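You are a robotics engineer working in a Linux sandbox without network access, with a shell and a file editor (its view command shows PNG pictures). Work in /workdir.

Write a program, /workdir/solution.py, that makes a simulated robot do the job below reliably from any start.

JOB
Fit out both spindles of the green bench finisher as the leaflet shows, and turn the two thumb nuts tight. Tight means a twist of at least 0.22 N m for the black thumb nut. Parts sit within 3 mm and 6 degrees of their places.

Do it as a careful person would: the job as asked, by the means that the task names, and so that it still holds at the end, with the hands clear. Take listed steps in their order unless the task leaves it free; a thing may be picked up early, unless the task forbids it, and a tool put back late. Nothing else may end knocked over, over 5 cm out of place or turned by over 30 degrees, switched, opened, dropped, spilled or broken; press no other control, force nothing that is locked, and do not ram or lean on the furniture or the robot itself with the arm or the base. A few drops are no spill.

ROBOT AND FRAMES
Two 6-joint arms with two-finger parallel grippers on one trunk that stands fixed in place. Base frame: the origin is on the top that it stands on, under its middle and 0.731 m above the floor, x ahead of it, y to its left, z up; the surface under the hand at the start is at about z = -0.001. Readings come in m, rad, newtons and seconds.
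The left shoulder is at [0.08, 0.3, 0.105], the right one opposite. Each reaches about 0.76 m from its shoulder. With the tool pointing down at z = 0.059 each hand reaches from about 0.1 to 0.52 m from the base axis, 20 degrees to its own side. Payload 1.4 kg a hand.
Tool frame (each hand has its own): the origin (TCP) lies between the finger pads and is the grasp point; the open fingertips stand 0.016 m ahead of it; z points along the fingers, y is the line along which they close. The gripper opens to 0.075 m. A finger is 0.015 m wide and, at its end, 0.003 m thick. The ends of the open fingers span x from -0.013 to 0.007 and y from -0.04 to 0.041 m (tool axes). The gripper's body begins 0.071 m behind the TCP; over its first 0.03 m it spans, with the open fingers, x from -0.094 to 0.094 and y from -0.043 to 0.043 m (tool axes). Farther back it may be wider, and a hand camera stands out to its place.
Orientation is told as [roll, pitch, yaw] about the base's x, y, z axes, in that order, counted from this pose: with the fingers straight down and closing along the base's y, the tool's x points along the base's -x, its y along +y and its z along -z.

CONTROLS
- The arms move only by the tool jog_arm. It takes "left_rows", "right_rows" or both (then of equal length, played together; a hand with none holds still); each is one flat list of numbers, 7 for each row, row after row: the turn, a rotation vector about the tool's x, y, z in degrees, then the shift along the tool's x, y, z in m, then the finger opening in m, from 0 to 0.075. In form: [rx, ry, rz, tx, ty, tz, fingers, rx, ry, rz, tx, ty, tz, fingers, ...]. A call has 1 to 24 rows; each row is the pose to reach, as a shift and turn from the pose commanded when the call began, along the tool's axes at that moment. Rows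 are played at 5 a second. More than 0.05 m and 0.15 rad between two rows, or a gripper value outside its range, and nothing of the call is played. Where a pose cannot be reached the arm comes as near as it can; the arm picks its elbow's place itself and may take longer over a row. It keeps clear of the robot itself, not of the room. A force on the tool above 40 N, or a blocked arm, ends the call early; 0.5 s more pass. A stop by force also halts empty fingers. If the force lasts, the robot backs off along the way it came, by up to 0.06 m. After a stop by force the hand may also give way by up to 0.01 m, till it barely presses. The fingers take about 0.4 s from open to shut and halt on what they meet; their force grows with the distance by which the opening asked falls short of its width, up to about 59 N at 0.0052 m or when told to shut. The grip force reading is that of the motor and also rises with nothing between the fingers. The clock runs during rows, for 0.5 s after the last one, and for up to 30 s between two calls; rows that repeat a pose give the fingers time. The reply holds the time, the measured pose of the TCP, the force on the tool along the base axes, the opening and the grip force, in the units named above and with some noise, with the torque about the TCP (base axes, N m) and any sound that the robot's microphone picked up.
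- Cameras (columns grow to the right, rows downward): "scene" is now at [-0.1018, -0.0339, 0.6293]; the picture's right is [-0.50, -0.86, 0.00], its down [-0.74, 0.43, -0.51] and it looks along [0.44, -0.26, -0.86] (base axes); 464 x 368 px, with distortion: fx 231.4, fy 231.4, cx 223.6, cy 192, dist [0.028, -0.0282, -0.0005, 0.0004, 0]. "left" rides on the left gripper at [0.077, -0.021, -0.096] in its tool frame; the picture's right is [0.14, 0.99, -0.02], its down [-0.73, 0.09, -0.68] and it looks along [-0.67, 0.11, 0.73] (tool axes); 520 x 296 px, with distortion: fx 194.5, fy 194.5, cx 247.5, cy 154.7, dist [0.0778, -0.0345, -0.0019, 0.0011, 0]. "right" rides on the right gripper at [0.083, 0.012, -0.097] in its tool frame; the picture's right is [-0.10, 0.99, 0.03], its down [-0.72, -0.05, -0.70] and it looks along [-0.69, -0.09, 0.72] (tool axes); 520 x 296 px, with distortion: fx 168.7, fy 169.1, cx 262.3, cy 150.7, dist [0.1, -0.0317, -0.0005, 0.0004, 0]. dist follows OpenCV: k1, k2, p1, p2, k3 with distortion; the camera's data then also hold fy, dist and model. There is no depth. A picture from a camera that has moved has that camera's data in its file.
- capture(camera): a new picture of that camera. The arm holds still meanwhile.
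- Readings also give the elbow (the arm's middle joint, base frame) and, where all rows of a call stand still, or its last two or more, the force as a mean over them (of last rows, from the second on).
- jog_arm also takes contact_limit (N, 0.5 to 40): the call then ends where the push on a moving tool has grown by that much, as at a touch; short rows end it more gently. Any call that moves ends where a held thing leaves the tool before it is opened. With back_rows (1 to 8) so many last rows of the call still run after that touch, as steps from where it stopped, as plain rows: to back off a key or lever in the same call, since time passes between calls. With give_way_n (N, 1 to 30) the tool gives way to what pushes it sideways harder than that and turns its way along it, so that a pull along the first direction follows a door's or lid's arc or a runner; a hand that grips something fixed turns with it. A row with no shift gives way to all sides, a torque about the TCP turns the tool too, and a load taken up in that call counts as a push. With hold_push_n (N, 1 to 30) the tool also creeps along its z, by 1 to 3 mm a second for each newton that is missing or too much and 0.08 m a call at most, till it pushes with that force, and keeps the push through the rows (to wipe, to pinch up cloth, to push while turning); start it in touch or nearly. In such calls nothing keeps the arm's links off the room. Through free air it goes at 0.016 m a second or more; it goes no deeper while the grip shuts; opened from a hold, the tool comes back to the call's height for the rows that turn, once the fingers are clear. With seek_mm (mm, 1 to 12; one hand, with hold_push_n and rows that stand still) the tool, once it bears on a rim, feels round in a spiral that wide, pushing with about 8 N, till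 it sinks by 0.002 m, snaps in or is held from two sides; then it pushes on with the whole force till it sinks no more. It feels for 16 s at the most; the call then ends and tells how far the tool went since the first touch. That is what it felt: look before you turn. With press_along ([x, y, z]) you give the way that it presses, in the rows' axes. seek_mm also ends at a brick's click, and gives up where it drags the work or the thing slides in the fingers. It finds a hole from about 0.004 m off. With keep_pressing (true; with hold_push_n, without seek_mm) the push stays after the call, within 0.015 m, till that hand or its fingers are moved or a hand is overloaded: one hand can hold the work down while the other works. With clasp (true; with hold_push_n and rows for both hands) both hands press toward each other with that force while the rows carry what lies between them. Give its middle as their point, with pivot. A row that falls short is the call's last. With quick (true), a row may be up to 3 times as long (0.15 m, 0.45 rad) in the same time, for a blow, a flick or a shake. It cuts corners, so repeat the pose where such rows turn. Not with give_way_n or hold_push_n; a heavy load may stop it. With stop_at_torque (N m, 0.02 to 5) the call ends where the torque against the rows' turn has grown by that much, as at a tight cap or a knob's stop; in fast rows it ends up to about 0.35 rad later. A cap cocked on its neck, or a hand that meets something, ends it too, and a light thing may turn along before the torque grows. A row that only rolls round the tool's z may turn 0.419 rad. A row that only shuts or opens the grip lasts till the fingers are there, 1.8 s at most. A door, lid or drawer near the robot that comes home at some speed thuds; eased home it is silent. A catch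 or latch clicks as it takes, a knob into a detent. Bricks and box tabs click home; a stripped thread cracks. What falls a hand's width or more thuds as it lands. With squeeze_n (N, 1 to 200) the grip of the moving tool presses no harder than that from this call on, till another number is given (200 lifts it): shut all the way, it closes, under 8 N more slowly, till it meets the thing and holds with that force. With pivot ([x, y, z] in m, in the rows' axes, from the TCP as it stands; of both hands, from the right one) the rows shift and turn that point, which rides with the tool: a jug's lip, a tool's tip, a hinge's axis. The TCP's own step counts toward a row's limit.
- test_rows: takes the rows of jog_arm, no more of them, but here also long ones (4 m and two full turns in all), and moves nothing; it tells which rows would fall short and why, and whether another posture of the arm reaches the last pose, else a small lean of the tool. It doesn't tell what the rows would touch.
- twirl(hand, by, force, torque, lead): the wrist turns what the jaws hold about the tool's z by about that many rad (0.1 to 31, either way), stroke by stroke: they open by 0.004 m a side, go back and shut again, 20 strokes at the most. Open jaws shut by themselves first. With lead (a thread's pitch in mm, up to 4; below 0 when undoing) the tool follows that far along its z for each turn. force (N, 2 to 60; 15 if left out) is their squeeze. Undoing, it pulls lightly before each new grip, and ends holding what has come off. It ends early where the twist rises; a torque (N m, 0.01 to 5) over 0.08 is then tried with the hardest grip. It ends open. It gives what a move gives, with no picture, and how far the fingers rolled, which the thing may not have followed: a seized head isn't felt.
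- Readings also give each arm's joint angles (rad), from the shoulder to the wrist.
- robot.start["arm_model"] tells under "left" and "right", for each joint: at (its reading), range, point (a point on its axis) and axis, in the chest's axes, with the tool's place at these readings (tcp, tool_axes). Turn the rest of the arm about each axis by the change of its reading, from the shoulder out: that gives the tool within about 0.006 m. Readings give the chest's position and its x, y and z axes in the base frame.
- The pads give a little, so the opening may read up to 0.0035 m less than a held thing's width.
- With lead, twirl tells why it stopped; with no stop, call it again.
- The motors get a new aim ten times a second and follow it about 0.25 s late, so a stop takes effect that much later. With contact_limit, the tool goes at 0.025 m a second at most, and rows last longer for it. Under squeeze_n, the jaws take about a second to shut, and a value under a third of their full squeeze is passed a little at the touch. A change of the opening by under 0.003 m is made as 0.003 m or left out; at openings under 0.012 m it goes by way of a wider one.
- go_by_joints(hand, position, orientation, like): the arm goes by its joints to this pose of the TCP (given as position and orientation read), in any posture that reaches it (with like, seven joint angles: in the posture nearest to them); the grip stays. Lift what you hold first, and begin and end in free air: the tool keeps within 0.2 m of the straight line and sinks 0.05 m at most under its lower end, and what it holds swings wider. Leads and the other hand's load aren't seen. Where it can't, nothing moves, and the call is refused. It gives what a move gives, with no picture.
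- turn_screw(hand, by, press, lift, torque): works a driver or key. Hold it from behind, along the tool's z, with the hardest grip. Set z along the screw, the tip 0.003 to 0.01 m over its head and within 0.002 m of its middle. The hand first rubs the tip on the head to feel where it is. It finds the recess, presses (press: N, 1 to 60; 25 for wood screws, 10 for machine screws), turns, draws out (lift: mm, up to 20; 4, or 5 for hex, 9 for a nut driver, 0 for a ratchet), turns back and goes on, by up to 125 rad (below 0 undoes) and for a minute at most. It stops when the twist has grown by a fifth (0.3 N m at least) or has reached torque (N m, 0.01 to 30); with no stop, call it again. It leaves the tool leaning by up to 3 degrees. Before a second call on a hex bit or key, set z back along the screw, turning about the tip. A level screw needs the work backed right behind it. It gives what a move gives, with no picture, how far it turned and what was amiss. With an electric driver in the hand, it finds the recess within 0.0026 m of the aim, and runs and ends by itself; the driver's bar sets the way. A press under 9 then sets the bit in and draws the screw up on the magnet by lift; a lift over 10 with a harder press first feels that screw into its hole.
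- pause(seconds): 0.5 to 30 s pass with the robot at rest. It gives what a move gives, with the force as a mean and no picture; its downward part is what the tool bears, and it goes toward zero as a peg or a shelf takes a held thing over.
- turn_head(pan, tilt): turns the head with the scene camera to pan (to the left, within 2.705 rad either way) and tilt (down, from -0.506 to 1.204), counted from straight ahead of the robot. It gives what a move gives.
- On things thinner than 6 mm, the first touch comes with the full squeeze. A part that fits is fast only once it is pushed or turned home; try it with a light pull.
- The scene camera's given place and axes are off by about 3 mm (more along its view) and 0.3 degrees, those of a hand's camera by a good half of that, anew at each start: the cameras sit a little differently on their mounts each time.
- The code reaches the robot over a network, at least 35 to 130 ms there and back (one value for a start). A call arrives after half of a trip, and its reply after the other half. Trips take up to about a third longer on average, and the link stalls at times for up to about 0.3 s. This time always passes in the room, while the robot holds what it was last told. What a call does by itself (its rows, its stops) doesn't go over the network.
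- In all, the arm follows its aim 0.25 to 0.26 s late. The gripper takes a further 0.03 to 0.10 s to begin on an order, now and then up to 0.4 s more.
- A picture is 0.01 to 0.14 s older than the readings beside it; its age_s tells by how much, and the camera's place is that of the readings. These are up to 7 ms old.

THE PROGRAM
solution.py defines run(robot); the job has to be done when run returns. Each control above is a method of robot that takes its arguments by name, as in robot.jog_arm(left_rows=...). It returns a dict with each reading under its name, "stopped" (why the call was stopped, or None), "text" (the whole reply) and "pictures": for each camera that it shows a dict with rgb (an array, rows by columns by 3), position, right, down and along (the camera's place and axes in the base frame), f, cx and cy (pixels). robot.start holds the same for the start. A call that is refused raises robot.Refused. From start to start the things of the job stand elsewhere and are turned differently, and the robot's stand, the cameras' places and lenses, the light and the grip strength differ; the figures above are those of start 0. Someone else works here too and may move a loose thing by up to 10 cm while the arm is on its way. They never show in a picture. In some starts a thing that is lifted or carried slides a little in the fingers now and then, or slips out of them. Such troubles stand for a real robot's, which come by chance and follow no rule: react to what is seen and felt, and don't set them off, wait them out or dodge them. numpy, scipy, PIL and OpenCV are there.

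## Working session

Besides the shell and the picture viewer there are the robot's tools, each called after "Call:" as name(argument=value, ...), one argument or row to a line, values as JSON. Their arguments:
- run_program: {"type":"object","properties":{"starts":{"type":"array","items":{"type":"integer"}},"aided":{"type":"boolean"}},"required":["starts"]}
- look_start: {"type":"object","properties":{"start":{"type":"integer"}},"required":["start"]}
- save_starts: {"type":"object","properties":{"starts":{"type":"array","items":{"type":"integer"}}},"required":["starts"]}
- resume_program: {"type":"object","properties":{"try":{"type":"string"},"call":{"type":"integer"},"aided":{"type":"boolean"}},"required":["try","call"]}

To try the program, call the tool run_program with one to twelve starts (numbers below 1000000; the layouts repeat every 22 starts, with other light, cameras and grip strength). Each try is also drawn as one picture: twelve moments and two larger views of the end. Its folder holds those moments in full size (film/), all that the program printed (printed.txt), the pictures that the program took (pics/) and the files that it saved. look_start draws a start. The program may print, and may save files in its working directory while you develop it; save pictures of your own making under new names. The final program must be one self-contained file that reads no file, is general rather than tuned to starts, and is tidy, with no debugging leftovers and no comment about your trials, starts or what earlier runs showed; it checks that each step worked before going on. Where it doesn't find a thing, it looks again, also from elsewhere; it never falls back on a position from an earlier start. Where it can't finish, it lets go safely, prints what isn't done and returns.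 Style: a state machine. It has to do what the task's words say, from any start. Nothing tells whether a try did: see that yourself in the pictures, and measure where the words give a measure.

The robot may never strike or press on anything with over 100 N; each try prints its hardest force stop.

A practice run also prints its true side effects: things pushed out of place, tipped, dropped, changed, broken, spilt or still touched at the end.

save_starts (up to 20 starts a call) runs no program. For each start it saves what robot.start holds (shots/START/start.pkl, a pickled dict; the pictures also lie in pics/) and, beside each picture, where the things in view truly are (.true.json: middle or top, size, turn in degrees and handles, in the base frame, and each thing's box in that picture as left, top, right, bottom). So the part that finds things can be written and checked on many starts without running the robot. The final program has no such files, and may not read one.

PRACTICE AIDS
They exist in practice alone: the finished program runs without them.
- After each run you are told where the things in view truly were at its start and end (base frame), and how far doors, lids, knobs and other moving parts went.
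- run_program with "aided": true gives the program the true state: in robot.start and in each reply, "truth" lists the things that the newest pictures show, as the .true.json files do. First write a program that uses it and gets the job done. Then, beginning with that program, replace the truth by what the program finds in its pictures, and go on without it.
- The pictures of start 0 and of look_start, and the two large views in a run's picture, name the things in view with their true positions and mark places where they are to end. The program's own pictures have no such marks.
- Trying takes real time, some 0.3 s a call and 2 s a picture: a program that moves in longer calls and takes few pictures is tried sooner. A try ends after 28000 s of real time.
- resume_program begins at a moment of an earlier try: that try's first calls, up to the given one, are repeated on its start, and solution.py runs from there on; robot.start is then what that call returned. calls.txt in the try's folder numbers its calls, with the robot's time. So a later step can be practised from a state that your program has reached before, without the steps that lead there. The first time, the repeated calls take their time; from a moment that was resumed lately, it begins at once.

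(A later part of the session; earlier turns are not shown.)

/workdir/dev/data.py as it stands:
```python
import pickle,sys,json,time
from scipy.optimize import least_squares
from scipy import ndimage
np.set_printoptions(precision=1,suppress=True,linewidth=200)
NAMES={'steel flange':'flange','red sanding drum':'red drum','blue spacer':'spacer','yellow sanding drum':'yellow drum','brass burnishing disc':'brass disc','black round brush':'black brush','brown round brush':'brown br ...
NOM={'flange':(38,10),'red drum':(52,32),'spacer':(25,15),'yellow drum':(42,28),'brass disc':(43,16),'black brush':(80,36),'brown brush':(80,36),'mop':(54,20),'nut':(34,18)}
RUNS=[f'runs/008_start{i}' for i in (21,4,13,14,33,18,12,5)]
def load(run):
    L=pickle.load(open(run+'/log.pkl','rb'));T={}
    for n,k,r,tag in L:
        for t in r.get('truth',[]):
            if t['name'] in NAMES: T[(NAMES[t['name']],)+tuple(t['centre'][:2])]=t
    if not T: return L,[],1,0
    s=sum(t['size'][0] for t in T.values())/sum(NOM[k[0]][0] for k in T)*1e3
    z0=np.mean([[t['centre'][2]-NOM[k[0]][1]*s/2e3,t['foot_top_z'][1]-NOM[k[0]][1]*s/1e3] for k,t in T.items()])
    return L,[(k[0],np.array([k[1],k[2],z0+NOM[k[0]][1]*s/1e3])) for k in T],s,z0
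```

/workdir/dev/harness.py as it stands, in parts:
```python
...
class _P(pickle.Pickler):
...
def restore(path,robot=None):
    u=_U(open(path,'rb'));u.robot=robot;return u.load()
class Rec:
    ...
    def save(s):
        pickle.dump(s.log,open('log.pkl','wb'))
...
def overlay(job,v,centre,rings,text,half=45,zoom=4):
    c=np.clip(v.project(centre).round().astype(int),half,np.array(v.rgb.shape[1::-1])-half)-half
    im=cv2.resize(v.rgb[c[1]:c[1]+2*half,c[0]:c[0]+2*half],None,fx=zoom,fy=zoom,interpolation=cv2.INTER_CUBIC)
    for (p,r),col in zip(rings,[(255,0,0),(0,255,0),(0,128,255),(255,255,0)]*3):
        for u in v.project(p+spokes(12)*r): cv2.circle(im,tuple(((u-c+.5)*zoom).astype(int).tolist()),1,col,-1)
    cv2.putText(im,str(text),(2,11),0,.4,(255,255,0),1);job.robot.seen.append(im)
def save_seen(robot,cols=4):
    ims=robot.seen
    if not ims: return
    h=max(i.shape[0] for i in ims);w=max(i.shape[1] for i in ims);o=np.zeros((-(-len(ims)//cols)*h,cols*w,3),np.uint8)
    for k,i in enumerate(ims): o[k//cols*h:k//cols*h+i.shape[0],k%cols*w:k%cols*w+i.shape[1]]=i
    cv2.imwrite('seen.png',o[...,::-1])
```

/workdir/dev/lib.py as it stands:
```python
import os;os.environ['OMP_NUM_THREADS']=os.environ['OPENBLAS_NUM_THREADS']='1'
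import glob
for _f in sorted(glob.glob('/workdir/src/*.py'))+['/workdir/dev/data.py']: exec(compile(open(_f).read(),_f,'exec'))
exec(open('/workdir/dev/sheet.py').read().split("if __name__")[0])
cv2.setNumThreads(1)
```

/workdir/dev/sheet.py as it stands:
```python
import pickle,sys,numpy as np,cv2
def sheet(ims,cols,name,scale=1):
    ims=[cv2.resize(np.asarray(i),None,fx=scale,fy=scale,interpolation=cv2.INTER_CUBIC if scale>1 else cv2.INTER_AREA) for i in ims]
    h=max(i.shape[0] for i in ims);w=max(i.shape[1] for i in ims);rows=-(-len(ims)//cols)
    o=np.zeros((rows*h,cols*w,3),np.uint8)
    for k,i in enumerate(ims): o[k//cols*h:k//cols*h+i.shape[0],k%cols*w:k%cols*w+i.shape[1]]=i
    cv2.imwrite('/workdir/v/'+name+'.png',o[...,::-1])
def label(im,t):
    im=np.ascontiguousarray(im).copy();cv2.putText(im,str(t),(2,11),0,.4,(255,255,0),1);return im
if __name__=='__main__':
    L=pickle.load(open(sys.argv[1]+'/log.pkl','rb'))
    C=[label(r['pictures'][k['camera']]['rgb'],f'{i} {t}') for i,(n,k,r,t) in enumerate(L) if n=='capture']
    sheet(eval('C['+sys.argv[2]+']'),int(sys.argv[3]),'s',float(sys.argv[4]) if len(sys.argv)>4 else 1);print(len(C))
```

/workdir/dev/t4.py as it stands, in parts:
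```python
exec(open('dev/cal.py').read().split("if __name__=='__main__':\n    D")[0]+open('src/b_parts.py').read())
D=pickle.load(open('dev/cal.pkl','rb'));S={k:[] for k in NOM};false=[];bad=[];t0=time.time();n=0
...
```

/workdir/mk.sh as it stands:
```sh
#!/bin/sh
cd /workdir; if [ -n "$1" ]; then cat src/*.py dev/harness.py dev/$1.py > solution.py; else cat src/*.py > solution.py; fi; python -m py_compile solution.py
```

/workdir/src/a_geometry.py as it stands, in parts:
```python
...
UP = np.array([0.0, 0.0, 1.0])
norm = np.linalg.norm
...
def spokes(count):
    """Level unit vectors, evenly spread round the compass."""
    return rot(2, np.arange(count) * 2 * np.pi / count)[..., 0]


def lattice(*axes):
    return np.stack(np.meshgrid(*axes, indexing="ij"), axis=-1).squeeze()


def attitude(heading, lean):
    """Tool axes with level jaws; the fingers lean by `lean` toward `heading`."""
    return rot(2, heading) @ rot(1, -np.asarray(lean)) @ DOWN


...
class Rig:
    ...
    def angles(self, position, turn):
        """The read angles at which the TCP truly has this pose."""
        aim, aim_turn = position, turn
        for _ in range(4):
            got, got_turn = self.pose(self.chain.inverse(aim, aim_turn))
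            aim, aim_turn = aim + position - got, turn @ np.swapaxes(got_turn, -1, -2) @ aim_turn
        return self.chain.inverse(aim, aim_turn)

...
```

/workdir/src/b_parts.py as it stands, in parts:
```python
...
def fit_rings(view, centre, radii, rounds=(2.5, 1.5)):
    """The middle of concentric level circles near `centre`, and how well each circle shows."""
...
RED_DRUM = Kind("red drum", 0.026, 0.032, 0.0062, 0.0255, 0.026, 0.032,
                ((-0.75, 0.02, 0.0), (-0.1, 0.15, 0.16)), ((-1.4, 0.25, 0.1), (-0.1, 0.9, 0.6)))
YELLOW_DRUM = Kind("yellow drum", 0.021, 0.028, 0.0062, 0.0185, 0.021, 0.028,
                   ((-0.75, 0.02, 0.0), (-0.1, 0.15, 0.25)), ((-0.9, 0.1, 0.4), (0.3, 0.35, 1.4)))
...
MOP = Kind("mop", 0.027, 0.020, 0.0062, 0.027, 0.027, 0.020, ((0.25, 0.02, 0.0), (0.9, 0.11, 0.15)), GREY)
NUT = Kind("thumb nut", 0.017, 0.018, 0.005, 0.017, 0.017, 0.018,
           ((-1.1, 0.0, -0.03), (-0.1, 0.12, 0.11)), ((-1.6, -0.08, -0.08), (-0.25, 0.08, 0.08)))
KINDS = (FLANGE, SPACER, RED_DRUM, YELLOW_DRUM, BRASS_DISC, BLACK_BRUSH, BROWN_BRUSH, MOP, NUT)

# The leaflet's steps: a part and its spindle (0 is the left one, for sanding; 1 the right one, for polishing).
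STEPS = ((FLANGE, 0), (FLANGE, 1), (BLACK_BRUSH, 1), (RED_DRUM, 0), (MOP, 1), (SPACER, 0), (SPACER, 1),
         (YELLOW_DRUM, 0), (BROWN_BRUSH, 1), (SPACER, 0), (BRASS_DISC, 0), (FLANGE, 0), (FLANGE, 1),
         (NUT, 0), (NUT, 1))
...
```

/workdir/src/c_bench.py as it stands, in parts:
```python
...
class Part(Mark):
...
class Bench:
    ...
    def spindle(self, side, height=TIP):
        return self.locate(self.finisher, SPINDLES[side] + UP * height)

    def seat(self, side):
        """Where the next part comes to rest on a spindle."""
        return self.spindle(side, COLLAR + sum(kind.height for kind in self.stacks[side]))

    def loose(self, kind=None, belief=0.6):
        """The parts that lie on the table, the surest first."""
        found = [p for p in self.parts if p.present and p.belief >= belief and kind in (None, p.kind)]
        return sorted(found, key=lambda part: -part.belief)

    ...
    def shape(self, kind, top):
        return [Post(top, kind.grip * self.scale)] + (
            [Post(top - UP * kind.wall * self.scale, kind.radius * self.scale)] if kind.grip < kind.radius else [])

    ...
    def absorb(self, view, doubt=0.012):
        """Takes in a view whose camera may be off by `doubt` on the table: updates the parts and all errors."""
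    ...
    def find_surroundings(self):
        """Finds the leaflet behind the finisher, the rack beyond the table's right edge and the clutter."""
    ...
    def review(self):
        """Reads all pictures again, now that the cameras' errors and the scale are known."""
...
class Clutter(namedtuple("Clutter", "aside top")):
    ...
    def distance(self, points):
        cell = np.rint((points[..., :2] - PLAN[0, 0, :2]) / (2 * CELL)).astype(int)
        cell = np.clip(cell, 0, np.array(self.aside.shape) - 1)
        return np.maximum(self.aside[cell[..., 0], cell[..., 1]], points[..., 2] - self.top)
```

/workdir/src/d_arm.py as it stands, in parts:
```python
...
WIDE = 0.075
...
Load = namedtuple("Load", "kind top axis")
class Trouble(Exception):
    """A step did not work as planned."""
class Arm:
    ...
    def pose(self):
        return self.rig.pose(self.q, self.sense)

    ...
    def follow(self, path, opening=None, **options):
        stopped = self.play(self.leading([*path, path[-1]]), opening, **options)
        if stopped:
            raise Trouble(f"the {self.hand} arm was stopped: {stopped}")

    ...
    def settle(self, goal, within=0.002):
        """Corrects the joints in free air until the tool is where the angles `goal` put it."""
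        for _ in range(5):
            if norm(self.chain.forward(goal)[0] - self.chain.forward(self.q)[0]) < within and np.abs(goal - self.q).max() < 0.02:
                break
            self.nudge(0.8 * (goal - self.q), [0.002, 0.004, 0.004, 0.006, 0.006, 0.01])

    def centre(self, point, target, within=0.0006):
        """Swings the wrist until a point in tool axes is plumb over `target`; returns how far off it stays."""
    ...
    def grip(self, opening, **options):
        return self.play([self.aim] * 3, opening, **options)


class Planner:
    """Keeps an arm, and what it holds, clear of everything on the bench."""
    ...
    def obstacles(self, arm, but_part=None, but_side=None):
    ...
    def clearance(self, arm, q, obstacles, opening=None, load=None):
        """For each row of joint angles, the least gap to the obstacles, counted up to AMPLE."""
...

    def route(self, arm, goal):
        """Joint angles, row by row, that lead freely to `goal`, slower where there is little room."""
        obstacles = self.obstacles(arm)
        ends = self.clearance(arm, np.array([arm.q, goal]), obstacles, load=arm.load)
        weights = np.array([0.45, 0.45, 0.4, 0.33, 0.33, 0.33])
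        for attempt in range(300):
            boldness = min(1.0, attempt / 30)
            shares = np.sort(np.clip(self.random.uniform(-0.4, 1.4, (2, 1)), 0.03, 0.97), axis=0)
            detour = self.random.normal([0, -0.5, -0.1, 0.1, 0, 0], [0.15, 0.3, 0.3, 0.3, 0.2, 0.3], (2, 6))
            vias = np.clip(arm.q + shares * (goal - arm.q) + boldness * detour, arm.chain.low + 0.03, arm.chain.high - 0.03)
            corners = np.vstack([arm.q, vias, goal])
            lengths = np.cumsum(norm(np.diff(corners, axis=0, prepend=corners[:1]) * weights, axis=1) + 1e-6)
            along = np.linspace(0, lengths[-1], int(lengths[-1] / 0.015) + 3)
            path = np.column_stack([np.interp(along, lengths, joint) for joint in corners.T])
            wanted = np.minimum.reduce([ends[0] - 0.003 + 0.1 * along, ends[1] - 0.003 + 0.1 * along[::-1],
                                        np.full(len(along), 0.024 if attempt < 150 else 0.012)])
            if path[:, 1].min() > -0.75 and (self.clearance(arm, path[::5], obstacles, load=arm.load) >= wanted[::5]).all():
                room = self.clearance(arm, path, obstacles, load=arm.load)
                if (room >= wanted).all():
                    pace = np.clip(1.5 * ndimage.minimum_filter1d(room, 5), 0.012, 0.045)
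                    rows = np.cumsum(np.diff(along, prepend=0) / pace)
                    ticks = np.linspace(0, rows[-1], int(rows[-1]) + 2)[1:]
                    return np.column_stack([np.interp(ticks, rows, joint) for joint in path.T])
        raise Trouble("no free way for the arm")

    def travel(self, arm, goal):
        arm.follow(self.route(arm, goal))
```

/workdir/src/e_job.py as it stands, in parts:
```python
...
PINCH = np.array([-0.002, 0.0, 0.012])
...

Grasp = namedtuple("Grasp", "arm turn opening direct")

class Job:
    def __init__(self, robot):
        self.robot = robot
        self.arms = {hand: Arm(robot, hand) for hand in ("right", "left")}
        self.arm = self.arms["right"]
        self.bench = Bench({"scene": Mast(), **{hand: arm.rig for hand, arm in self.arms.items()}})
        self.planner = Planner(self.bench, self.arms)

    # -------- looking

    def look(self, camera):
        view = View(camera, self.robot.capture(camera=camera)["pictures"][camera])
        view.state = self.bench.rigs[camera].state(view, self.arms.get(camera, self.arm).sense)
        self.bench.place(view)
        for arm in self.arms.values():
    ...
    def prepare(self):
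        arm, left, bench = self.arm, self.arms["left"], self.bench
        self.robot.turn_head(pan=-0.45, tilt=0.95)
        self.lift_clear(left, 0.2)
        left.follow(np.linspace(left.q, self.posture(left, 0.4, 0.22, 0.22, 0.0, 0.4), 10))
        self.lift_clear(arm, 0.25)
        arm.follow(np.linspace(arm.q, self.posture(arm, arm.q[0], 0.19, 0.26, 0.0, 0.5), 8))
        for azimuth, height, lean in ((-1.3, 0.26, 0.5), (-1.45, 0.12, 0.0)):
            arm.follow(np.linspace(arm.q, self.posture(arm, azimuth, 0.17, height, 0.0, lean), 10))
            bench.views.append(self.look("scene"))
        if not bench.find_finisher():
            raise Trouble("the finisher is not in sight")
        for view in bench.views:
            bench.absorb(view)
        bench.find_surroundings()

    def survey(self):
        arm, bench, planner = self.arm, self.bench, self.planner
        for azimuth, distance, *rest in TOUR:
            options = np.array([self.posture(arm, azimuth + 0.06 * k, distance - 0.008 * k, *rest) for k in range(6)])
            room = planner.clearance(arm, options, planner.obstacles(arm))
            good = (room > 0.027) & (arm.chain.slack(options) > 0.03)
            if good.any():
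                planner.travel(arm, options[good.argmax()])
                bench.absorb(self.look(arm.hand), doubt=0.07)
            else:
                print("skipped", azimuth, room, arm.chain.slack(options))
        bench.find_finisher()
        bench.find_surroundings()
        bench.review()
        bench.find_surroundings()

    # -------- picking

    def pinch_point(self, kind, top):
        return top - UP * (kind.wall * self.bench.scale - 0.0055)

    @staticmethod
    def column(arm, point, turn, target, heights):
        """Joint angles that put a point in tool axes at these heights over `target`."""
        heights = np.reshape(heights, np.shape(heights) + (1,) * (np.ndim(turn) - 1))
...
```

```bash
cd /workdir; python - <<'E'
s=open('src/e_job.py').read()
s=s[:s.index('    # -------- picking')]
s=s.replace('''Grasp = namedtuple("Grasp", "arm turn opening direct")''','''Grasp = namedtuple("Grasp", "room arm lean turn opening")''')
s=s.replace('''        self.planner = Planner(self.bench, self.arms)
''','''        self.planner = Planner(self.bench, self.arms)
        self.part = self.grasp = None
        self.aim_off = np.zeros((2, 3))

    @property
    def steps_left(self):
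        return STEPS[sum(map(len, self.bench.stacks)):]
''')
s=s.replace('''            bench.absorb(view)
        bench.find_surroundings()
''','''            bench.absorb(view)
        bench.find_surroundings()
        return self.survey
''').replace('''        bench.review()
        bench.find_surroundings()
''','''        bench.review()
        bench.find_surroundings()
        return self.choose
''')
s+='''    # -------- choosing a part and a grasp

    def pinch_point(self, kind, top):
        return top - UP * (kind.wall * self.bench.scale - 0.0055)

    @staticmethod
    def column(arm, point, turn, target, heights):
        """Joint angles that put a point in tool axes at these heights over `target`."""
        heights = np.reshape(heights, np.shape(heights) + (1,) * (np.ndim(turn) - 1))
        return arm.rig.angles(target - turn @ point + UP * heights, turn)

    def plan_grasp(self, arm, kind, top, leans, but_part=None):
        """The roomiest grasp of a part whose top lies at `top`, with one of these leans."""
        options = lattice(np.arange(0, 2 * np.pi, 0.15), leans).reshape(-1, 2)
        turns = attitude(*options.T)
        q = self.column(arm, PINCH, turns, self.pinch_point(kind, top), [0.0, 0.03, 0.07])
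        good = (arm.chain.slack(q) > 0.06).all(axis=0) & (q[0, :, 2] > 0.25)
        if not good.any():
            return Grasp(-1.0, arm, None, None, None)
        opening = min(WIDE, 2 * kind.grip * self.bench.scale + 0.014)
        room = self.planner.clearance(arm, q[:, good].reshape(-1, 6), self.planner.obstacles(arm, but_part), opening)
        room = room.reshape(3, -1)
        best = np.argmax(room.min(axis=0) + 0.1 * room.mean(axis=0) - 0.0007 * np.abs(q[0, good, 4:]).sum(axis=1))
        return Grasp(room[:, best].min(), arm, options[good][best, 1], turns[good][best], opening)

    def spindle_turn(self, side, lean, heights):
        """The tool's best axes for working at these heights over a spindle's tip, and their margin."""
        arm, planner = self.arm, self.planner
        turns = attitude(np.arange(0, 2 * np.pi, 0.05), lean)
        q = self.column(arm, PINCH, turns, self.bench.spindle(side), heights)
        slack = arm.chain.slack(q).min(axis=0)
        good = slack >= min(slack.max(), 0.03)
        room = planner.clearance(arm, np.nan_to_num(q[:, good].reshape(-1, 6)), planner.obstacles(arm, but_side=side), WIDE)
        margin = np.minimum(8 * room.reshape(len(heights), -1).min(axis=0), slack[good])
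        return turns[good][margin.argmax()], margin.max()

    def work_heights(self, kind, side):
        """The heights of the fingertips over the spindle's tip while they put a part on."""
        bench = self.bench
        below = (kind.height - kind.wall) * bench.scale + 0.0055
        return np.linspace(0.014 + below, max(bench.seat(side)[2] - bench.spindle(side)[2] + below, -0.12), 3)

    def carrying_lean(self, kind, side):
        """The least backward lean at which the wrist can lift a part over a spindle."""
        for lean in np.arange(-0.38, -0.66, -0.03):
            if self.spindle_turn(side, lean, self.work_heights(kind, side))[1] > 0.05:
                break
        return lean

    def ferry_grasp(self, part):
        top = self.bench.top(part)
        grasp = self.plan_grasp(self.arm, part.kind, top, np.arange(-0.2, 0.71, 0.1), part)
        return grasp

    def choose(self):
        bench = self.bench
        kind, side = self.steps_left[0]
        parts = bench.loose(kind)[:sum(wanted == kind for wanted, _ in self.steps_left)]
        lean = self.carrying_lean(kind, side)
        grasps = [self.plan_grasp(self.arm, kind, bench.top(part), [lean], part) for part in parts]
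        if max(grasp.room for grasp in grasps) < 0.005:
            grasps = [self.ferry_grasp(part) for part in parts]
        self.grasp, self.part = max(zip(grasps, parts), key=lambda pair: pair[0].room)
        return self.pick

    # -------- picking up and setting down

    def spot(self, arm, part):
        """Takes a picture and tells where the part's top lies as seen from here."""
        bench, view = self.bench, self.look(arm.hand)
        if part not in bench.absorb(view):
            raise Trouble(f"the {part.kind.name} is not where it was")
        return fit_rings(view, bench.top(part), np.array([part.kind.hole, part.kind.face]) * bench.scale)[0]

    def check_grip(self, arm):
        if abs(arm.width + 0.001 - 2 * arm.load.kind.grip * self.bench.scale) > 0.005:
            raise Trouble(f"the {arm.load.kind.name} is not in the fingers")

    def pick(self):
        part, grasp, arm, kind = self.part, self.grasp, self.grasp.arm, self.part.kind

        def over(heights):
            return self.column(arm, PINCH, grasp.turn, self.pinch_point(kind, top), heights)

        top = self.bench.top(part)
        self.planner.travel(arm, over(0.07), WIDE)
        top = self.spot(arm, part)
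        near = kind.wall + 0.008
        arm.follow(over(np.linspace(0.07, near, 4)), grasp.opening)
        arm.settle(over(near))
        arm.follow(over(np.linspace(near, 0.0, 5)))
        arm.settle(over(0.0), 0.0015)
        arm.grip(0.0, squeeze_n=40)
        position, turn = arm.pose()
        arm.load = Load(kind, (top - position) @ turn * [1, 0, 1], UP @ turn)
        print("grasp", kind.name, round(grasp.lean, 2), "width", np.array([arm.width, 2 * kind.grip * self.bench.scale]) * 1e3, "miss", (position + turn @ PINCH - self.pinch_point(kind, top)) * 1e3)
        self.check_grip(arm)
        part.present = False
        arm.follow(over(np.linspace(0.0, 0.07, 6)))
        self.check_grip(arm)
        return self.thread if grasp.lean < -0.3 else self.set_down

    def free_spot(self, arm, kind, lean):
        """A place for a part's top where this arm can leave it and the right arm can take it for a spindle."""
        bench = self.bench
        tops = lattice(np.arange(0.14, 0.44, 0.02), np.arange(-0.62, 0.16, 0.02), [bench.table + kind.height * bench.scale])
        tops = tops.reshape(-1, 3)
        room = np.min([obstacle.distance(tops * [1, 1, 0]) for obstacle in self.planner.obstacles(arm)], axis=0) - kind.radius
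        reach = norm((tops - self.arm.chain.base)[:, :2], axis=1)
        merit = np.minimum(room, 0.06) - 0.3 * np.maximum(np.abs(reach - 0.3) - 0.08, 0)
        carrying = min(self.carrying_lean(kind, side) for wanted, side in STEPS if wanted == kind)
        for top in tops[[k for k in np.argsort(-merit) if room[k] > 0.012]]:
            grasp = self.plan_grasp(arm, kind, top, [lean])
            if grasp.room > 0.003 and self.plan_grasp(self.arm, kind, top, [carrying]).room > 0.007:
                return top, grasp
        raise Trouble(f"no free place for the {kind.name}")

    def set_down(self):
        arm = self.grasp.arm
        kind = arm.load.kind
        top, grasp = self.free_spot(arm, kind, self.grasp.lean)

        def over(heights):
            return self.column(arm, PINCH, grasp.turn, self.pinch_point(kind, top), heights)

        self.planner.travel(arm, over(0.06))
        self.check_grip(arm)
        arm.follow(over([0.045, 0.03, 0.018, 0.01, 0.005, 0.001]))
        arm.settle(over(0.0))
        arm.grip(grasp.opening)
        arm.load = None
        part = Part(top)
        part.votes[kind] = 2.0
        self.bench.parts.append(part)
        arm.follow(over(np.linspace(0.0, 0.07, 5)))
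        return self.choose

    # -------- putting a part on its spindle

    def inspect_load(self, arm):
        """Measures where the held part lies in the hand, which holds it level."""
        view, load = self.look(arm.hand), arm.load
        position, turn = arm.pose()
        view.free[:] = 1
        top, fit = fit_rings(view, position + turn @ load.top, [load.kind.face * self.bench.scale], (4, 2.5, 1.5))
        print("   load", fit, load.top * 1e3, (top - position) @ turn * 1e3)
        arm.load = load._replace(top=(top - position) @ turn)
        return view

    def thread(self):
        arm, bench = self.arm, self.bench
        kind, side = self.steps_left[0]
        heights = self.work_heights(kind, side)
        turn, _ = self.spindle_turn(side, self.grasp.lean, heights)
        tip = bench.spindle(side) + self.aim_off[side]

        def mouth():
            return arm.load.top - arm.load.axis * kind.height * bench.scale

        def over(levels, aside=0.0):
            return self.column(arm, mouth(), turn, tip + aside, levels)

        def reached():
            position, axes = arm.pose()
            return position + axes @ mouth() - tip

        self.planner.travel(arm, over(0.016))
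        self.check_grip(arm)
        v = self.inspect_load(arm)
        overlay(self, v, tip, [(tip, .0045), (arm.pose()[0] + arm.pose()[1] @ arm.load.top, kind.face * bench.scale)], kind.name, 40, 3)
        for aside in np.vstack([np.zeros(3), 0.002 * spokes(6), 0.004 * spokes(10)]):
            arm.follow(over([0.008, 0.005], aside))
            arm.settle(over(0.004, aside))
            arm.centre(mouth(), tip + aside)
            before = reached()
            if kind == NUT:
                return None
            arm.follow(over(np.linspace(0.002, -0.012, 8), aside))
            print("   try", aside[:2] * 1e3, before * 1e3, reached() * 1e3)
            self.check_grip(arm)
            if reached()[2] < -0.006:
                break
        else:
            raise Trouble(f"the {kind.name} does not go onto its spindle")
        lowest = heights[-1] - heights[0] + 0.014
        arm.follow(over(np.r_[np.arange(-0.015, max(lowest, -0.03), -0.003), np.arange(-0.035, lowest, -0.01), lowest], aside))
        print("   down", lowest * 1e3, reached() * 1e3)
        arm.grip(arm.width + 0.014)
        way_up = over(np.linspace(lowest, 0.016, 7))
        arm.load = None
        bench.stacks[side].append(kind)
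        arm.follow(way_up)
        overlay(self, self.look(arm.hand), tip, [(tip, .0045), (bench.seat(side), kind.face * bench.scale)], kind.name, 40, 3)
        return self.choose
'''
open('src/e_job.py','w').write(s)
s=open('src/d_arm.py').read()
s=s.replace('''    def travel(self, arm, goal):
        arm.follow(self.route(arm, goal))''','''    def travel(self, arm, goal, opening=None):
        arm.follow(self.route(arm, goal, opening), opening)''').replace("def route(self, arm, goal)","def route(self, arm, goal, opening)").replace("obstacles, load=arm.load","obstacles, opening, arm.load")
open('src/d_arm.py','w').write(s)
E
cat >> dev/harness.py <<'E'
def drive(robot,path=None,first='prepare',extra=None,stop=None):
    robot=Rec(robot)
    try:
        if path: job=restore('/workdir/runs/%s/job%d.pkl'%path,robot);robot.n=path[1]
        else: job=Job(robot)
        state=getattr(job,first) if first else None
        while state:
            robot.tag=state.__name__;state=state()
            if state is None or state.__name__=='choose': _P(open(f'job{robot.n}.pkl','wb')).dump(job);print('@',robot.n,end=' ')
            if stop and stop(job): break
        if extra: extra(job,robot)
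    except Exception: traceback.print_exc(file=sys.stdout);_P(open(f'job{robot.n}.pkl','wb')).dump(job);print('@',robot.n)
    finally: robot.save();save_seen(robot,6)
E
cat > dev/x3.py <<'E'
def run(robot): drive(robot,('009_start13',35),'choose')
E
./mk.sh x3
```

```text
(no output)
```

Call:
resume_program(
  try="009_start13",
  call=35,
  aided=true,
)

```text
start 13: the program ran to its end; ended at 88 s after 8 calls; force stops 0; side effects: fn flange15 is still touched; picture: runs/011_start13/film.png
truly, at the start (base frame, m): steel flange middle [0.231, -0.089, -0.003], turned -75.0 degrees; red sanding drum middle [0.277, -0.244, 0.009], turned 131.0 degrees; yellow sanding drum middle [0.127, -0.004, 0.007], turned 142.0 degrees; blue spacer middle [0.25, -0.035, 0.0], turned -59.0 degrees; brass burnishing disc middle [0.375, -0.034, 0.0], turned 179.0 degrees; steel flange middle [0.246, -0.461, -0.003], turned -171.0 degrees; steel flange middle [0.24, -0.172, -0.003], turned -138.0 degrees; black round brush middle [0.16, -0.389, 0.011], turned 180.0 degrees; white felt mop middle [0.131, -0.073, 0.002], turned 71.0 degrees; blue spacer middle [0.429, -0.084, 0.0], turned 21.0 degrees; brown round brush middle [0.344, -0.559, 0.011], turned -101.0 degrees; steel flange middle [0.173, -0.599, -0.003], turned 23.0 degrees; black thumb nut middle [0.286, -0.377, 0.001], turned -143.0 degrees; black thumb nut middle [0.429, -0.525, 0.001], turned -51.0 degrees; pink heel cup middle [0.462, 0.292, 0.019], turned 0.0 degrees; pink buckle strap middle [0.468, 0.205, 0.024], turned 0.0 degrees
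truly, at the end (base frame, m): steel flange middle [0.231, -0.089, -0.003], turned -75.0 degrees; red sanding drum middle [0.277, -0.244, 0.009], turned 131.0 degrees; yellow sanding drum middle [0.127, -0.004, 0.007], turned 142.0 degrees; blue spacer middle [0.25, -0.035, 0.0], turned -59.0 degrees; brass burnishing disc middle [0.375, -0.034, 0.0], turned 179.0 degrees; steel flange middle [0.246, -0.461, -0.003], turned -171.0 degrees; steel flange middle [0.24, -0.172, -0.003], turned -138.0 degrees; black round brush middle [0.16, -0.389, 0.011], turned 180.0 degrees; white felt mop middle [0.131, -0.073, 0.002], turned 71.0 degrees; blue spacer middle [0.429, -0.084, 0.0], turned 21.0 degrees; brown round brush middle [0.344, -0.559, 0.011], turned -101.0 degrees; steel flange middle [0.173, -0.596, 0.064], turned 23.0 degrees; black thumb nut middle [0.286, -0.377, 0.001], turned -143.0 degrees; black thumb nut middle [0.429, -0.525, 0.001], turned -51.0 degrees; right black outsole middle [0.308, 0.295, 0.011], turned 0.0 degrees; pink heel cup middle [0.462, 0.292, 0.019], turned 0.0 degrees
grasp flange -0.38 width [38.4 40.2] miss [-0.8  0.5 -1.6]
Traceback (most recent call last):
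  File "solution.py", line 1285, in drive
    robot.tag=state.__name__;state=state()
                                   ~~~~~^^
  File "solution.py", line 1198, in thread
    tip = bench.spindle(side) + self.aim_off[side]
                                ^^^^^^^^^^^^
AttributeError: 'Job' object has no attribute 'aim_off'
@ 43
```

```bash
cd /workdir; cat runs/011_start13/printed.txt | head -60
```

```text
grasp flange -0.38 width [38.4 40.2] miss [-0.8  0.5 -1.6]
Traceback (most recent call last):
  File "solution.py", line 1285, in drive
    robot.tag=state.__name__;state=state()
                                   ~~~~~^^
  File "solution.py", line 1198, in thread
    tip = bench.spindle(side) + self.aim_off[side]
                                ^^^^^^^^^^^^
AttributeError: 'Job' object has no attribute 'aim_off'
@ 43
```

```bash
cd /workdir; python - <<'E'
s=open('dev/harness.py').read()
s=s.replace("        else: job=Job(robot)\n","""        else: job=Job(robot)
        import types;fresh=Job(types.SimpleNamespace(start=pickle.load(open('/workdir/shots/0/start.pkl','rb'))))
        for a,b in((job,fresh),(job.bench,fresh.bench),(job.arm,fresh.arm),(job.arms['left'],fresh.arms['left'])):
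            for k,v in vars(b).items(): vars(a).setdefault(k,v)
""")
open('dev/harness.py','w').write(s)
E
./mk.sh x3
```

```text
(no output)
```

Call:
resume_program(
  try="009_start13",
  call=35,
  aided=true,
)

```text
start 13: the program ran to its end; ended at 254 s after 102 calls; force stops 0; side effects: fn coarse01 is still touched; picture: runs/012_start13/film.png
truly, at the start (base frame, m): steel flange middle [0.231, -0.089, -0.003], turned -75.0 degrees; red sanding drum middle [0.277, -0.244, 0.009], turned 131.0 degrees; yellow sanding drum middle [0.127, -0.004, 0.007], turned 142.0 degrees; blue spacer middle [0.25, -0.035, 0.0], turned -59.0 degrees; brass burnishing disc middle [0.375, -0.034, 0.0], turned 179.0 degrees; steel flange middle [0.246, -0.461, -0.003], turned -171.0 degrees; steel flange middle [0.24, -0.172, -0.003], turned -138.0 degrees; black round brush middle [0.16, -0.389, 0.011], turned 180.0 degrees; white felt mop middle [0.131, -0.073, 0.002], turned 71.0 degrees; blue spacer middle [0.429, -0.084, 0.0], turned 21.0 degrees; brown round brush middle [0.344, -0.559, 0.011], turned -101.0 degrees; steel flange middle [0.173, -0.599, -0.003], turned 23.0 degrees; black thumb nut middle [0.286, -0.377, 0.001], turned -143.0 degrees; black thumb nut middle [0.429, -0.525, 0.001], turned -51.0 degrees; pink heel cup middle [0.462, 0.292, 0.019], turned 0.0 degrees; pink buckle strap middle [0.468, 0.205, 0.024], turned 0.0 degrees
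truly, at the end (base frame, m): steel flange middle [0.231, -0.089, -0.003], turned -75.0 degrees; red sanding drum middle [0.385, -0.232, 0.23], turned -132.0 degrees; blue spacer middle [0.471, -0.249, 0.0], turned 39.0 degrees; yellow sanding drum middle [0.127, -0.004, 0.007], turned 142.0 degrees; blue spacer middle [0.25, -0.035, 0.0], turned -59.0 degrees; brass burnishing disc middle [0.375, -0.034, 0.0], turned 179.0 degrees; steel flange middle [0.24, -0.172, -0.003], turned -138.0 degrees; black round brush middle [0.387, -0.382, 0.082], turned -15.0 degrees; white felt mop middle [0.131, -0.073, 0.002], turned 71.0 degrees; blue spacer middle [0.429, -0.084, 0.0], turned 21.0 degrees; brown round brush middle [0.344, -0.559, 0.011], turned -101.0 degrees; steel flange middle [0.387, -0.229, 0.058], turned -134.0 degrees; black thumb nut middle [0.286, -0.377, 0.001], turned -143.0 degrees; black thumb nut middle [0.429, -0.525, 0.001], turned -51.0 degrees; right black outsole middle [0.308, 0.295, 0.011], turned 0.0 degrees; finisher leaflet middle [0.616, -0.306, 0.129], turned -90.0 degrees
grasp flange -0.38 width [38.4 40.2] miss [-0.3  0.8 -1.3]
   load [0.7] [ 0.6 -0.   6.1] [-0.3 -0.   5.8]
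   try [0. 0.] [ 0.1 -0.3  3. ] [  0.7  -0.1 -15. ]
   down -125.49999999999997 [   1.5   -0.1 -126.6]
@ 66 grasp flange -0.38 width [39.2 40.1] miss [ 0.4 -0.3 -0.4]
   load [0.5] [-0.  -0.   6.9] [0.2 0.5 7. ]
   try [0. 0.] [0.  0.6 1.9] [ 1.1  0.6 -9.8]
   down -125.49999999999997 [   1.1   -0.7 -127.2]
@ 89 grasp black brush -0.53 width [36.4 38. ] miss [-1.1 -1.4  1.2]
   load [0.6] [ 0. -0.  5.] [-1.9  0.2  3.9]
   try [0. 0.] [ 0.  -0.3  4.3] [  1.    0.9 -11.2]
   down -140.46248650670623 [   1.2    0.1 -141.3]
@ 116 grasp red drum -0.38 width [49.6 54.9] miss [ 2.   0.7 -0.9]
Traceback (most recent call last):
  File "solution.py", line 1288, in drive
    robot.tag=state.__name__;state=state()
                                   ~~~~~^^
  File "solution.py", line 1211, in thread
    self.check_grip(arm)
    ~~~~~~~~~~~~~~~^^^^^
  File "solution.py", line 1120, in check_grip
    raise Trouble(f"the {arm.load.kind.name} is not in the fingers")
<run_path>.Trouble: the red drum is not in the fingers
@ 137
```

```bash
cd /workdir; cat runs/012_start13/printed.txt | head -50
```

```text
grasp flange -0.38 width [38.4 40.2] miss [-0.3  0.8 -1.3]
   load [0.7] [ 0.6 -0.   6.1] [-0.3 -0.   5.8]
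   try [0. 0.] [ 0.1 -0.3  3. ] [  0.7  -0.1 -15. ]
   down -125.49999999999997 [   1.5   -0.1 -126.6]
@ 66 grasp flange -0.38 width [39.2 40.1] miss [ 0.4 -0.3 -0.4]
   load [0.5] [-0.  -0.   6.9] [0.2 0.5 7. ]
   try [0. 0.] [0.  0.6 1.9] [ 1.1  0.6 -9.8]
   down -125.49999999999997 [   1.1   -0.7 -127.2]
@ 89 grasp black brush -0.53 width [36.4 38. ] miss [-1.1 -1.4  1.2]
   load [0.6] [ 0. -0.  5.] [-1.9  0.2  3.9]
   try [0. 0.] [ 0.  -0.3  4.3] [  1.    0.9 -11.2]
   down -140.46248650670623 [   1.2    0.1 -141.3]
@ 116 grasp red drum -0.38 width [49.6 54.9] miss [ 2.   0.7 -0.9]
Traceback (most recent call last):
  File "solution.py", line 1288, in drive
    robot.tag=state.__name__;state=state()
                                   ~~~~~^^
  File "solution.py", line 1211, in thread
    self.check_grip(arm)
    ~~~~~~~~~~~~~~~^^^^^
  File "solution.py", line 1120, in check_grip
    raise Trouble(f"the {arm.load.kind.name} is not in the fingers")
<run_path>.Trouble: the red drum is not in the fingers
@ 137
```

```bash
cd /workdir; python - <<'E'
s=open('src/e_job.py').read()
s=s.replace("squeeze_n=40","squeeze_n=14 if kind in SOFT else 35")
s=s.replace("""        if abs(arm.width + 0.001 - 2 * arm.load.kind.grip * self.bench.scale) > 0.005:
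""","""        kind = arm.load.kind
        if not -0.004 < 2 * kind.grip * self.bench.scale - arm.width < (0.012 if kind in SOFT else 0.0055):
""").replace('{arm.load.kind.name} is not in','{kind.name} is not in')
open('src/e_job.py','w').write(s)
s=open('src/b_parts.py').read()
s=s.replace("MOP, NUT)\n","MOP, NUT)\nSOFT = (RED_DRUM, YELLOW_DRUM, MOP)\n")
open('src/b_parts.py','w').write(s)
E
echo "def run(robot): drive(robot,('012_start13',116),'choose')" > dev/x3.py; ./mk.sh x3; tail -2 runs/012_start13/calls.txt | cut -c1-150; head -2 runs/012_start13/calls.txt | cut -c1-150
```

```text
136 249.5 s jog_arm
137 253.6 s jog_arm
1 1.1 s turn_head
2 3.9 s jog_arm
```

Call:
resume_program(
  try="012_start13",
  call=116,
  aided=true,
)

```text
start 13: the program ran to its end; ended at 475 s after 167 calls; force stops 0; side effects: none; picture: runs/013_start13/film.png
truly, at the start (base frame, m): steel flange middle [0.231, -0.089, -0.003], turned -75.0 degrees; red sanding drum middle [0.277, -0.244, 0.009], turned 131.0 degrees; yellow sanding drum middle [0.127, -0.004, 0.007], turned 142.0 degrees; blue spacer middle [0.25, -0.035, 0.0], turned -59.0 degrees; brass burnishing disc middle [0.375, -0.034, 0.0], turned 179.0 degrees; steel flange middle [0.246, -0.461, -0.003], turned -171.0 degrees; steel flange middle [0.24, -0.172, -0.003], turned -138.0 degrees; black round brush middle [0.16, -0.389, 0.011], turned 180.0 degrees; white felt mop middle [0.131, -0.073, 0.002], turned 71.0 degrees; blue spacer middle [0.429, -0.084, 0.0], turned 21.0 degrees; brown round brush middle [0.344, -0.559, 0.011], turned -101.0 degrees; steel flange middle [0.173, -0.599, -0.003], turned 23.0 degrees; black thumb nut middle [0.286, -0.377, 0.001], turned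 -143.0 degrees; black thumb nut middle [0.429, -0.525, 0.001], turned -51.0 degrees; pink heel cup middle [0.462, 0.292, 0.019], turned 0.0 degrees; pink buckle strap middle [0.468, 0.205, 0.024], turned 0.0 degrees
truly, at the end (base frame, m): steel flange middle [0.231, -0.089, -0.003], turned -75.0 degrees; red sanding drum middle [0.387, -0.23, 0.08], turned -131.0 degrees; yellow sanding drum middle [0.127, -0.004, 0.007], turned 142.0 degrees; blue spacer middle [0.387, -0.23, 0.105], turned 109.0 degrees; brass burnishing disc middle [0.375, -0.034, 0.0], turned 179.0 degrees; steel flange middle [0.387, -0.381, 0.058], turned 178.0 degrees; steel flange middle [0.24, -0.172, -0.003], turned -138.0 degrees; black round brush middle [0.387, -0.382, 0.082], turned -14.0 degrees; white felt mop middle [0.387, -0.382, 0.112], turned -9.0 degrees; blue spacer middle [0.387, -0.381, 0.13], turned 103.0 degrees; brown round brush middle [0.344, -0.559, 0.011], turned -101.0 degrees; steel flange middle [0.388, -0.23, 0.058], turned -129.0 degrees; black thumb nut middle [0.286, -0.377, 0.001], turned -143.0 degrees; black thumb nut middle [0.429, -0.525, 0.001], turned -51.0 degrees; right black outsole middle [0.308, 0.295, 0.011], turned 0.0 degrees; right cream footbed middle [0.348, 0.078, -0.003], turned 29.0 degrees
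grasp red drum -0.38 width [52.  54.9] miss [-0.3 -2.5 -0.5]
   load [0.5] [  7.6  -0.  -15.2] [  8.2  -0.5 -15. ]
   try [0. 0.] [-0.2  0.   5.3] [-1.6 -1.2 -2.6]
   try [2. 0.] [ 1.6 -0.2  3.6] [  0.9  -0.8 -15.3]
   down -125.49999999999997 [   0.    -1.1 -128.9]
@ 155 grasp mop -0.38 width [50.8 57.1] miss [-2.3 -0.8 -0.5]
   load [0.4] [ 3.6  0.  -3.2] [ 4.2  2.2 -3. ]
   try [0. 0.] [-0.6  0.   4.9] [ 0.9  0.9 -2.3]
   try [2. 0.] [ 2.1 -0.4  3.2] [ 2.4  0.3 -2.1]
   try [1.  1.7] [0.7 2.1 4.2] [-0.   2.  -2.3]
   try [-1.   1.7] [-1.4  1.4  4.1] [ 0.6  3.6 -2. ]
   try [-2.  0.] [-2.5 -0.2  1.9] [-1.3  0.9 -2.1]
   try [-1.  -1.7] [-1.2 -1.3  2.8] [ 0.5  0.1 -2.2]
   try [ 1.  -1.7] [ 0.4 -1.8  2.9] [ 2.3 -1.2 -7.9]
   down -102.51047441174155 [  7.5   1.8 -96.2]
@ 226 grasp spacer -0.44 width [24.8 26.4] miss [-1.2 -1.6  0.2]
   load [0.5] [2.  0.  2.7] [0.2 0.3 1.9]
   try [0. 0.] [0.5 0.3 3.4] [ -0.6  -0.3 -14.5]
   down -106.69714154810505 [  -0.3   -0.5 -107.7]
@ 251 grasp spacer -0.38 width [24.  26.4] miss [ 0.2  0.  -0.3]
   load [0.5] [1.8 0.  2. ] [1.8 0.2 2. ]
   try [0. 0.] [-0.3  0.5  3.3] [  1.1   0.8 -11.4]
   down -81.35768857642528 [  1.3   0.3 -80.5]
@ 280 Traceback (most recent call last):
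  File "solution.py", line 1290, in drive
    robot.tag=state.__name__;state=state()
                                   ~~~~~^^
  File "solution.py", line 1132, in pick
    top = self.spot(arm, part)
  File "solution.py", line 1116, in spot
    raise Trouble(f"the {part.kind.name} is not where it was")
<run_path>.Trouble: the yellow drum is not where it was
@ 283
```

```bash
cd /workdir; cat runs/013_start13/printed.txt | head -22
```

```text
grasp red drum -0.38 width [52.  54.9] miss [-0.3 -2.5 -0.5]
   load [0.5] [  7.6  -0.  -15.2] [  8.2  -0.5 -15. ]
   try [0. 0.] [-0.2  0.   5.3] [-1.6 -1.2 -2.6]
   try [2. 0.] [ 1.6 -0.2  3.6] [  0.9  -0.8 -15.3]
   down -125.49999999999997 [   0.    -1.1 -128.9]
@ 155 grasp mop -0.38 width [50.8 57.1] miss [-2.3 -0.8 -0.5]
   load [0.4] [ 3.6  0.  -3.2] [ 4.2  2.2 -3. ]
   try [0. 0.] [-0.6  0.   4.9] [ 0.9  0.9 -2.3]
   try [2. 0.] [ 2.1 -0.4  3.2] [ 2.4  0.3 -2.1]
   try [1.  1.7] [0.7 2.1 4.2] [-0.   2.  -2.3]
   try [-1.   1.7] [-1.4  1.4  4.1] [ 0.6  3.6 -2. ]
   try [-2.  0.] [-2.5 -0.2  1.9] [-1.3  0.9 -2.1]
   try [-1.  -1.7] [-1.2 -1.3  2.8] [ 0.5  0.1 -2.2]
   try [ 1.  -1.7] [ 0.4 -1.8  2.9] [ 2.3 -1.2 -7.9]
   down -102.51047441174155 [  7.5   1.8 -96.2]
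@ 226 grasp spacer -0.44 width [24.8 26.4] miss [-1.2 -1.6  0.2]
   load [0.5] [2.  0.  2.7] [0.2 0.3 1.9]
   try [0. 0.] [0.5 0.3 3.4] [ -0.6  -0.3 -14.5]
   down -106.69714154810505 [  -0.3   -0.5 -107.7]
@ 251 grasp spacer -0.38 width [24.  26.4] miss [ 0.2  0.  -0.3]
   load [0.5] [1.8 0.  2. ] [1.8 0.2 2. ]
   try [0. 0.] [-0.3  0.5  3.3] [  1.1   0.8 -11.4]
```

```bash
cd /workdir; python - <<'E'
exec(open('dev/lib.py').read())
L=pickle.load(open('runs/013_start13/log.pkl','rb'))
C=[r['pictures']['right']['rgb'] for n,k,r,t in L if n=='capture']
S=cv2.imread('runs/013_start13/seen.png')[...,::-1]
sheet([S[:240],np.hstack([C[-1],C[0]])],1,'s')
E
```

```text
(no output)
```

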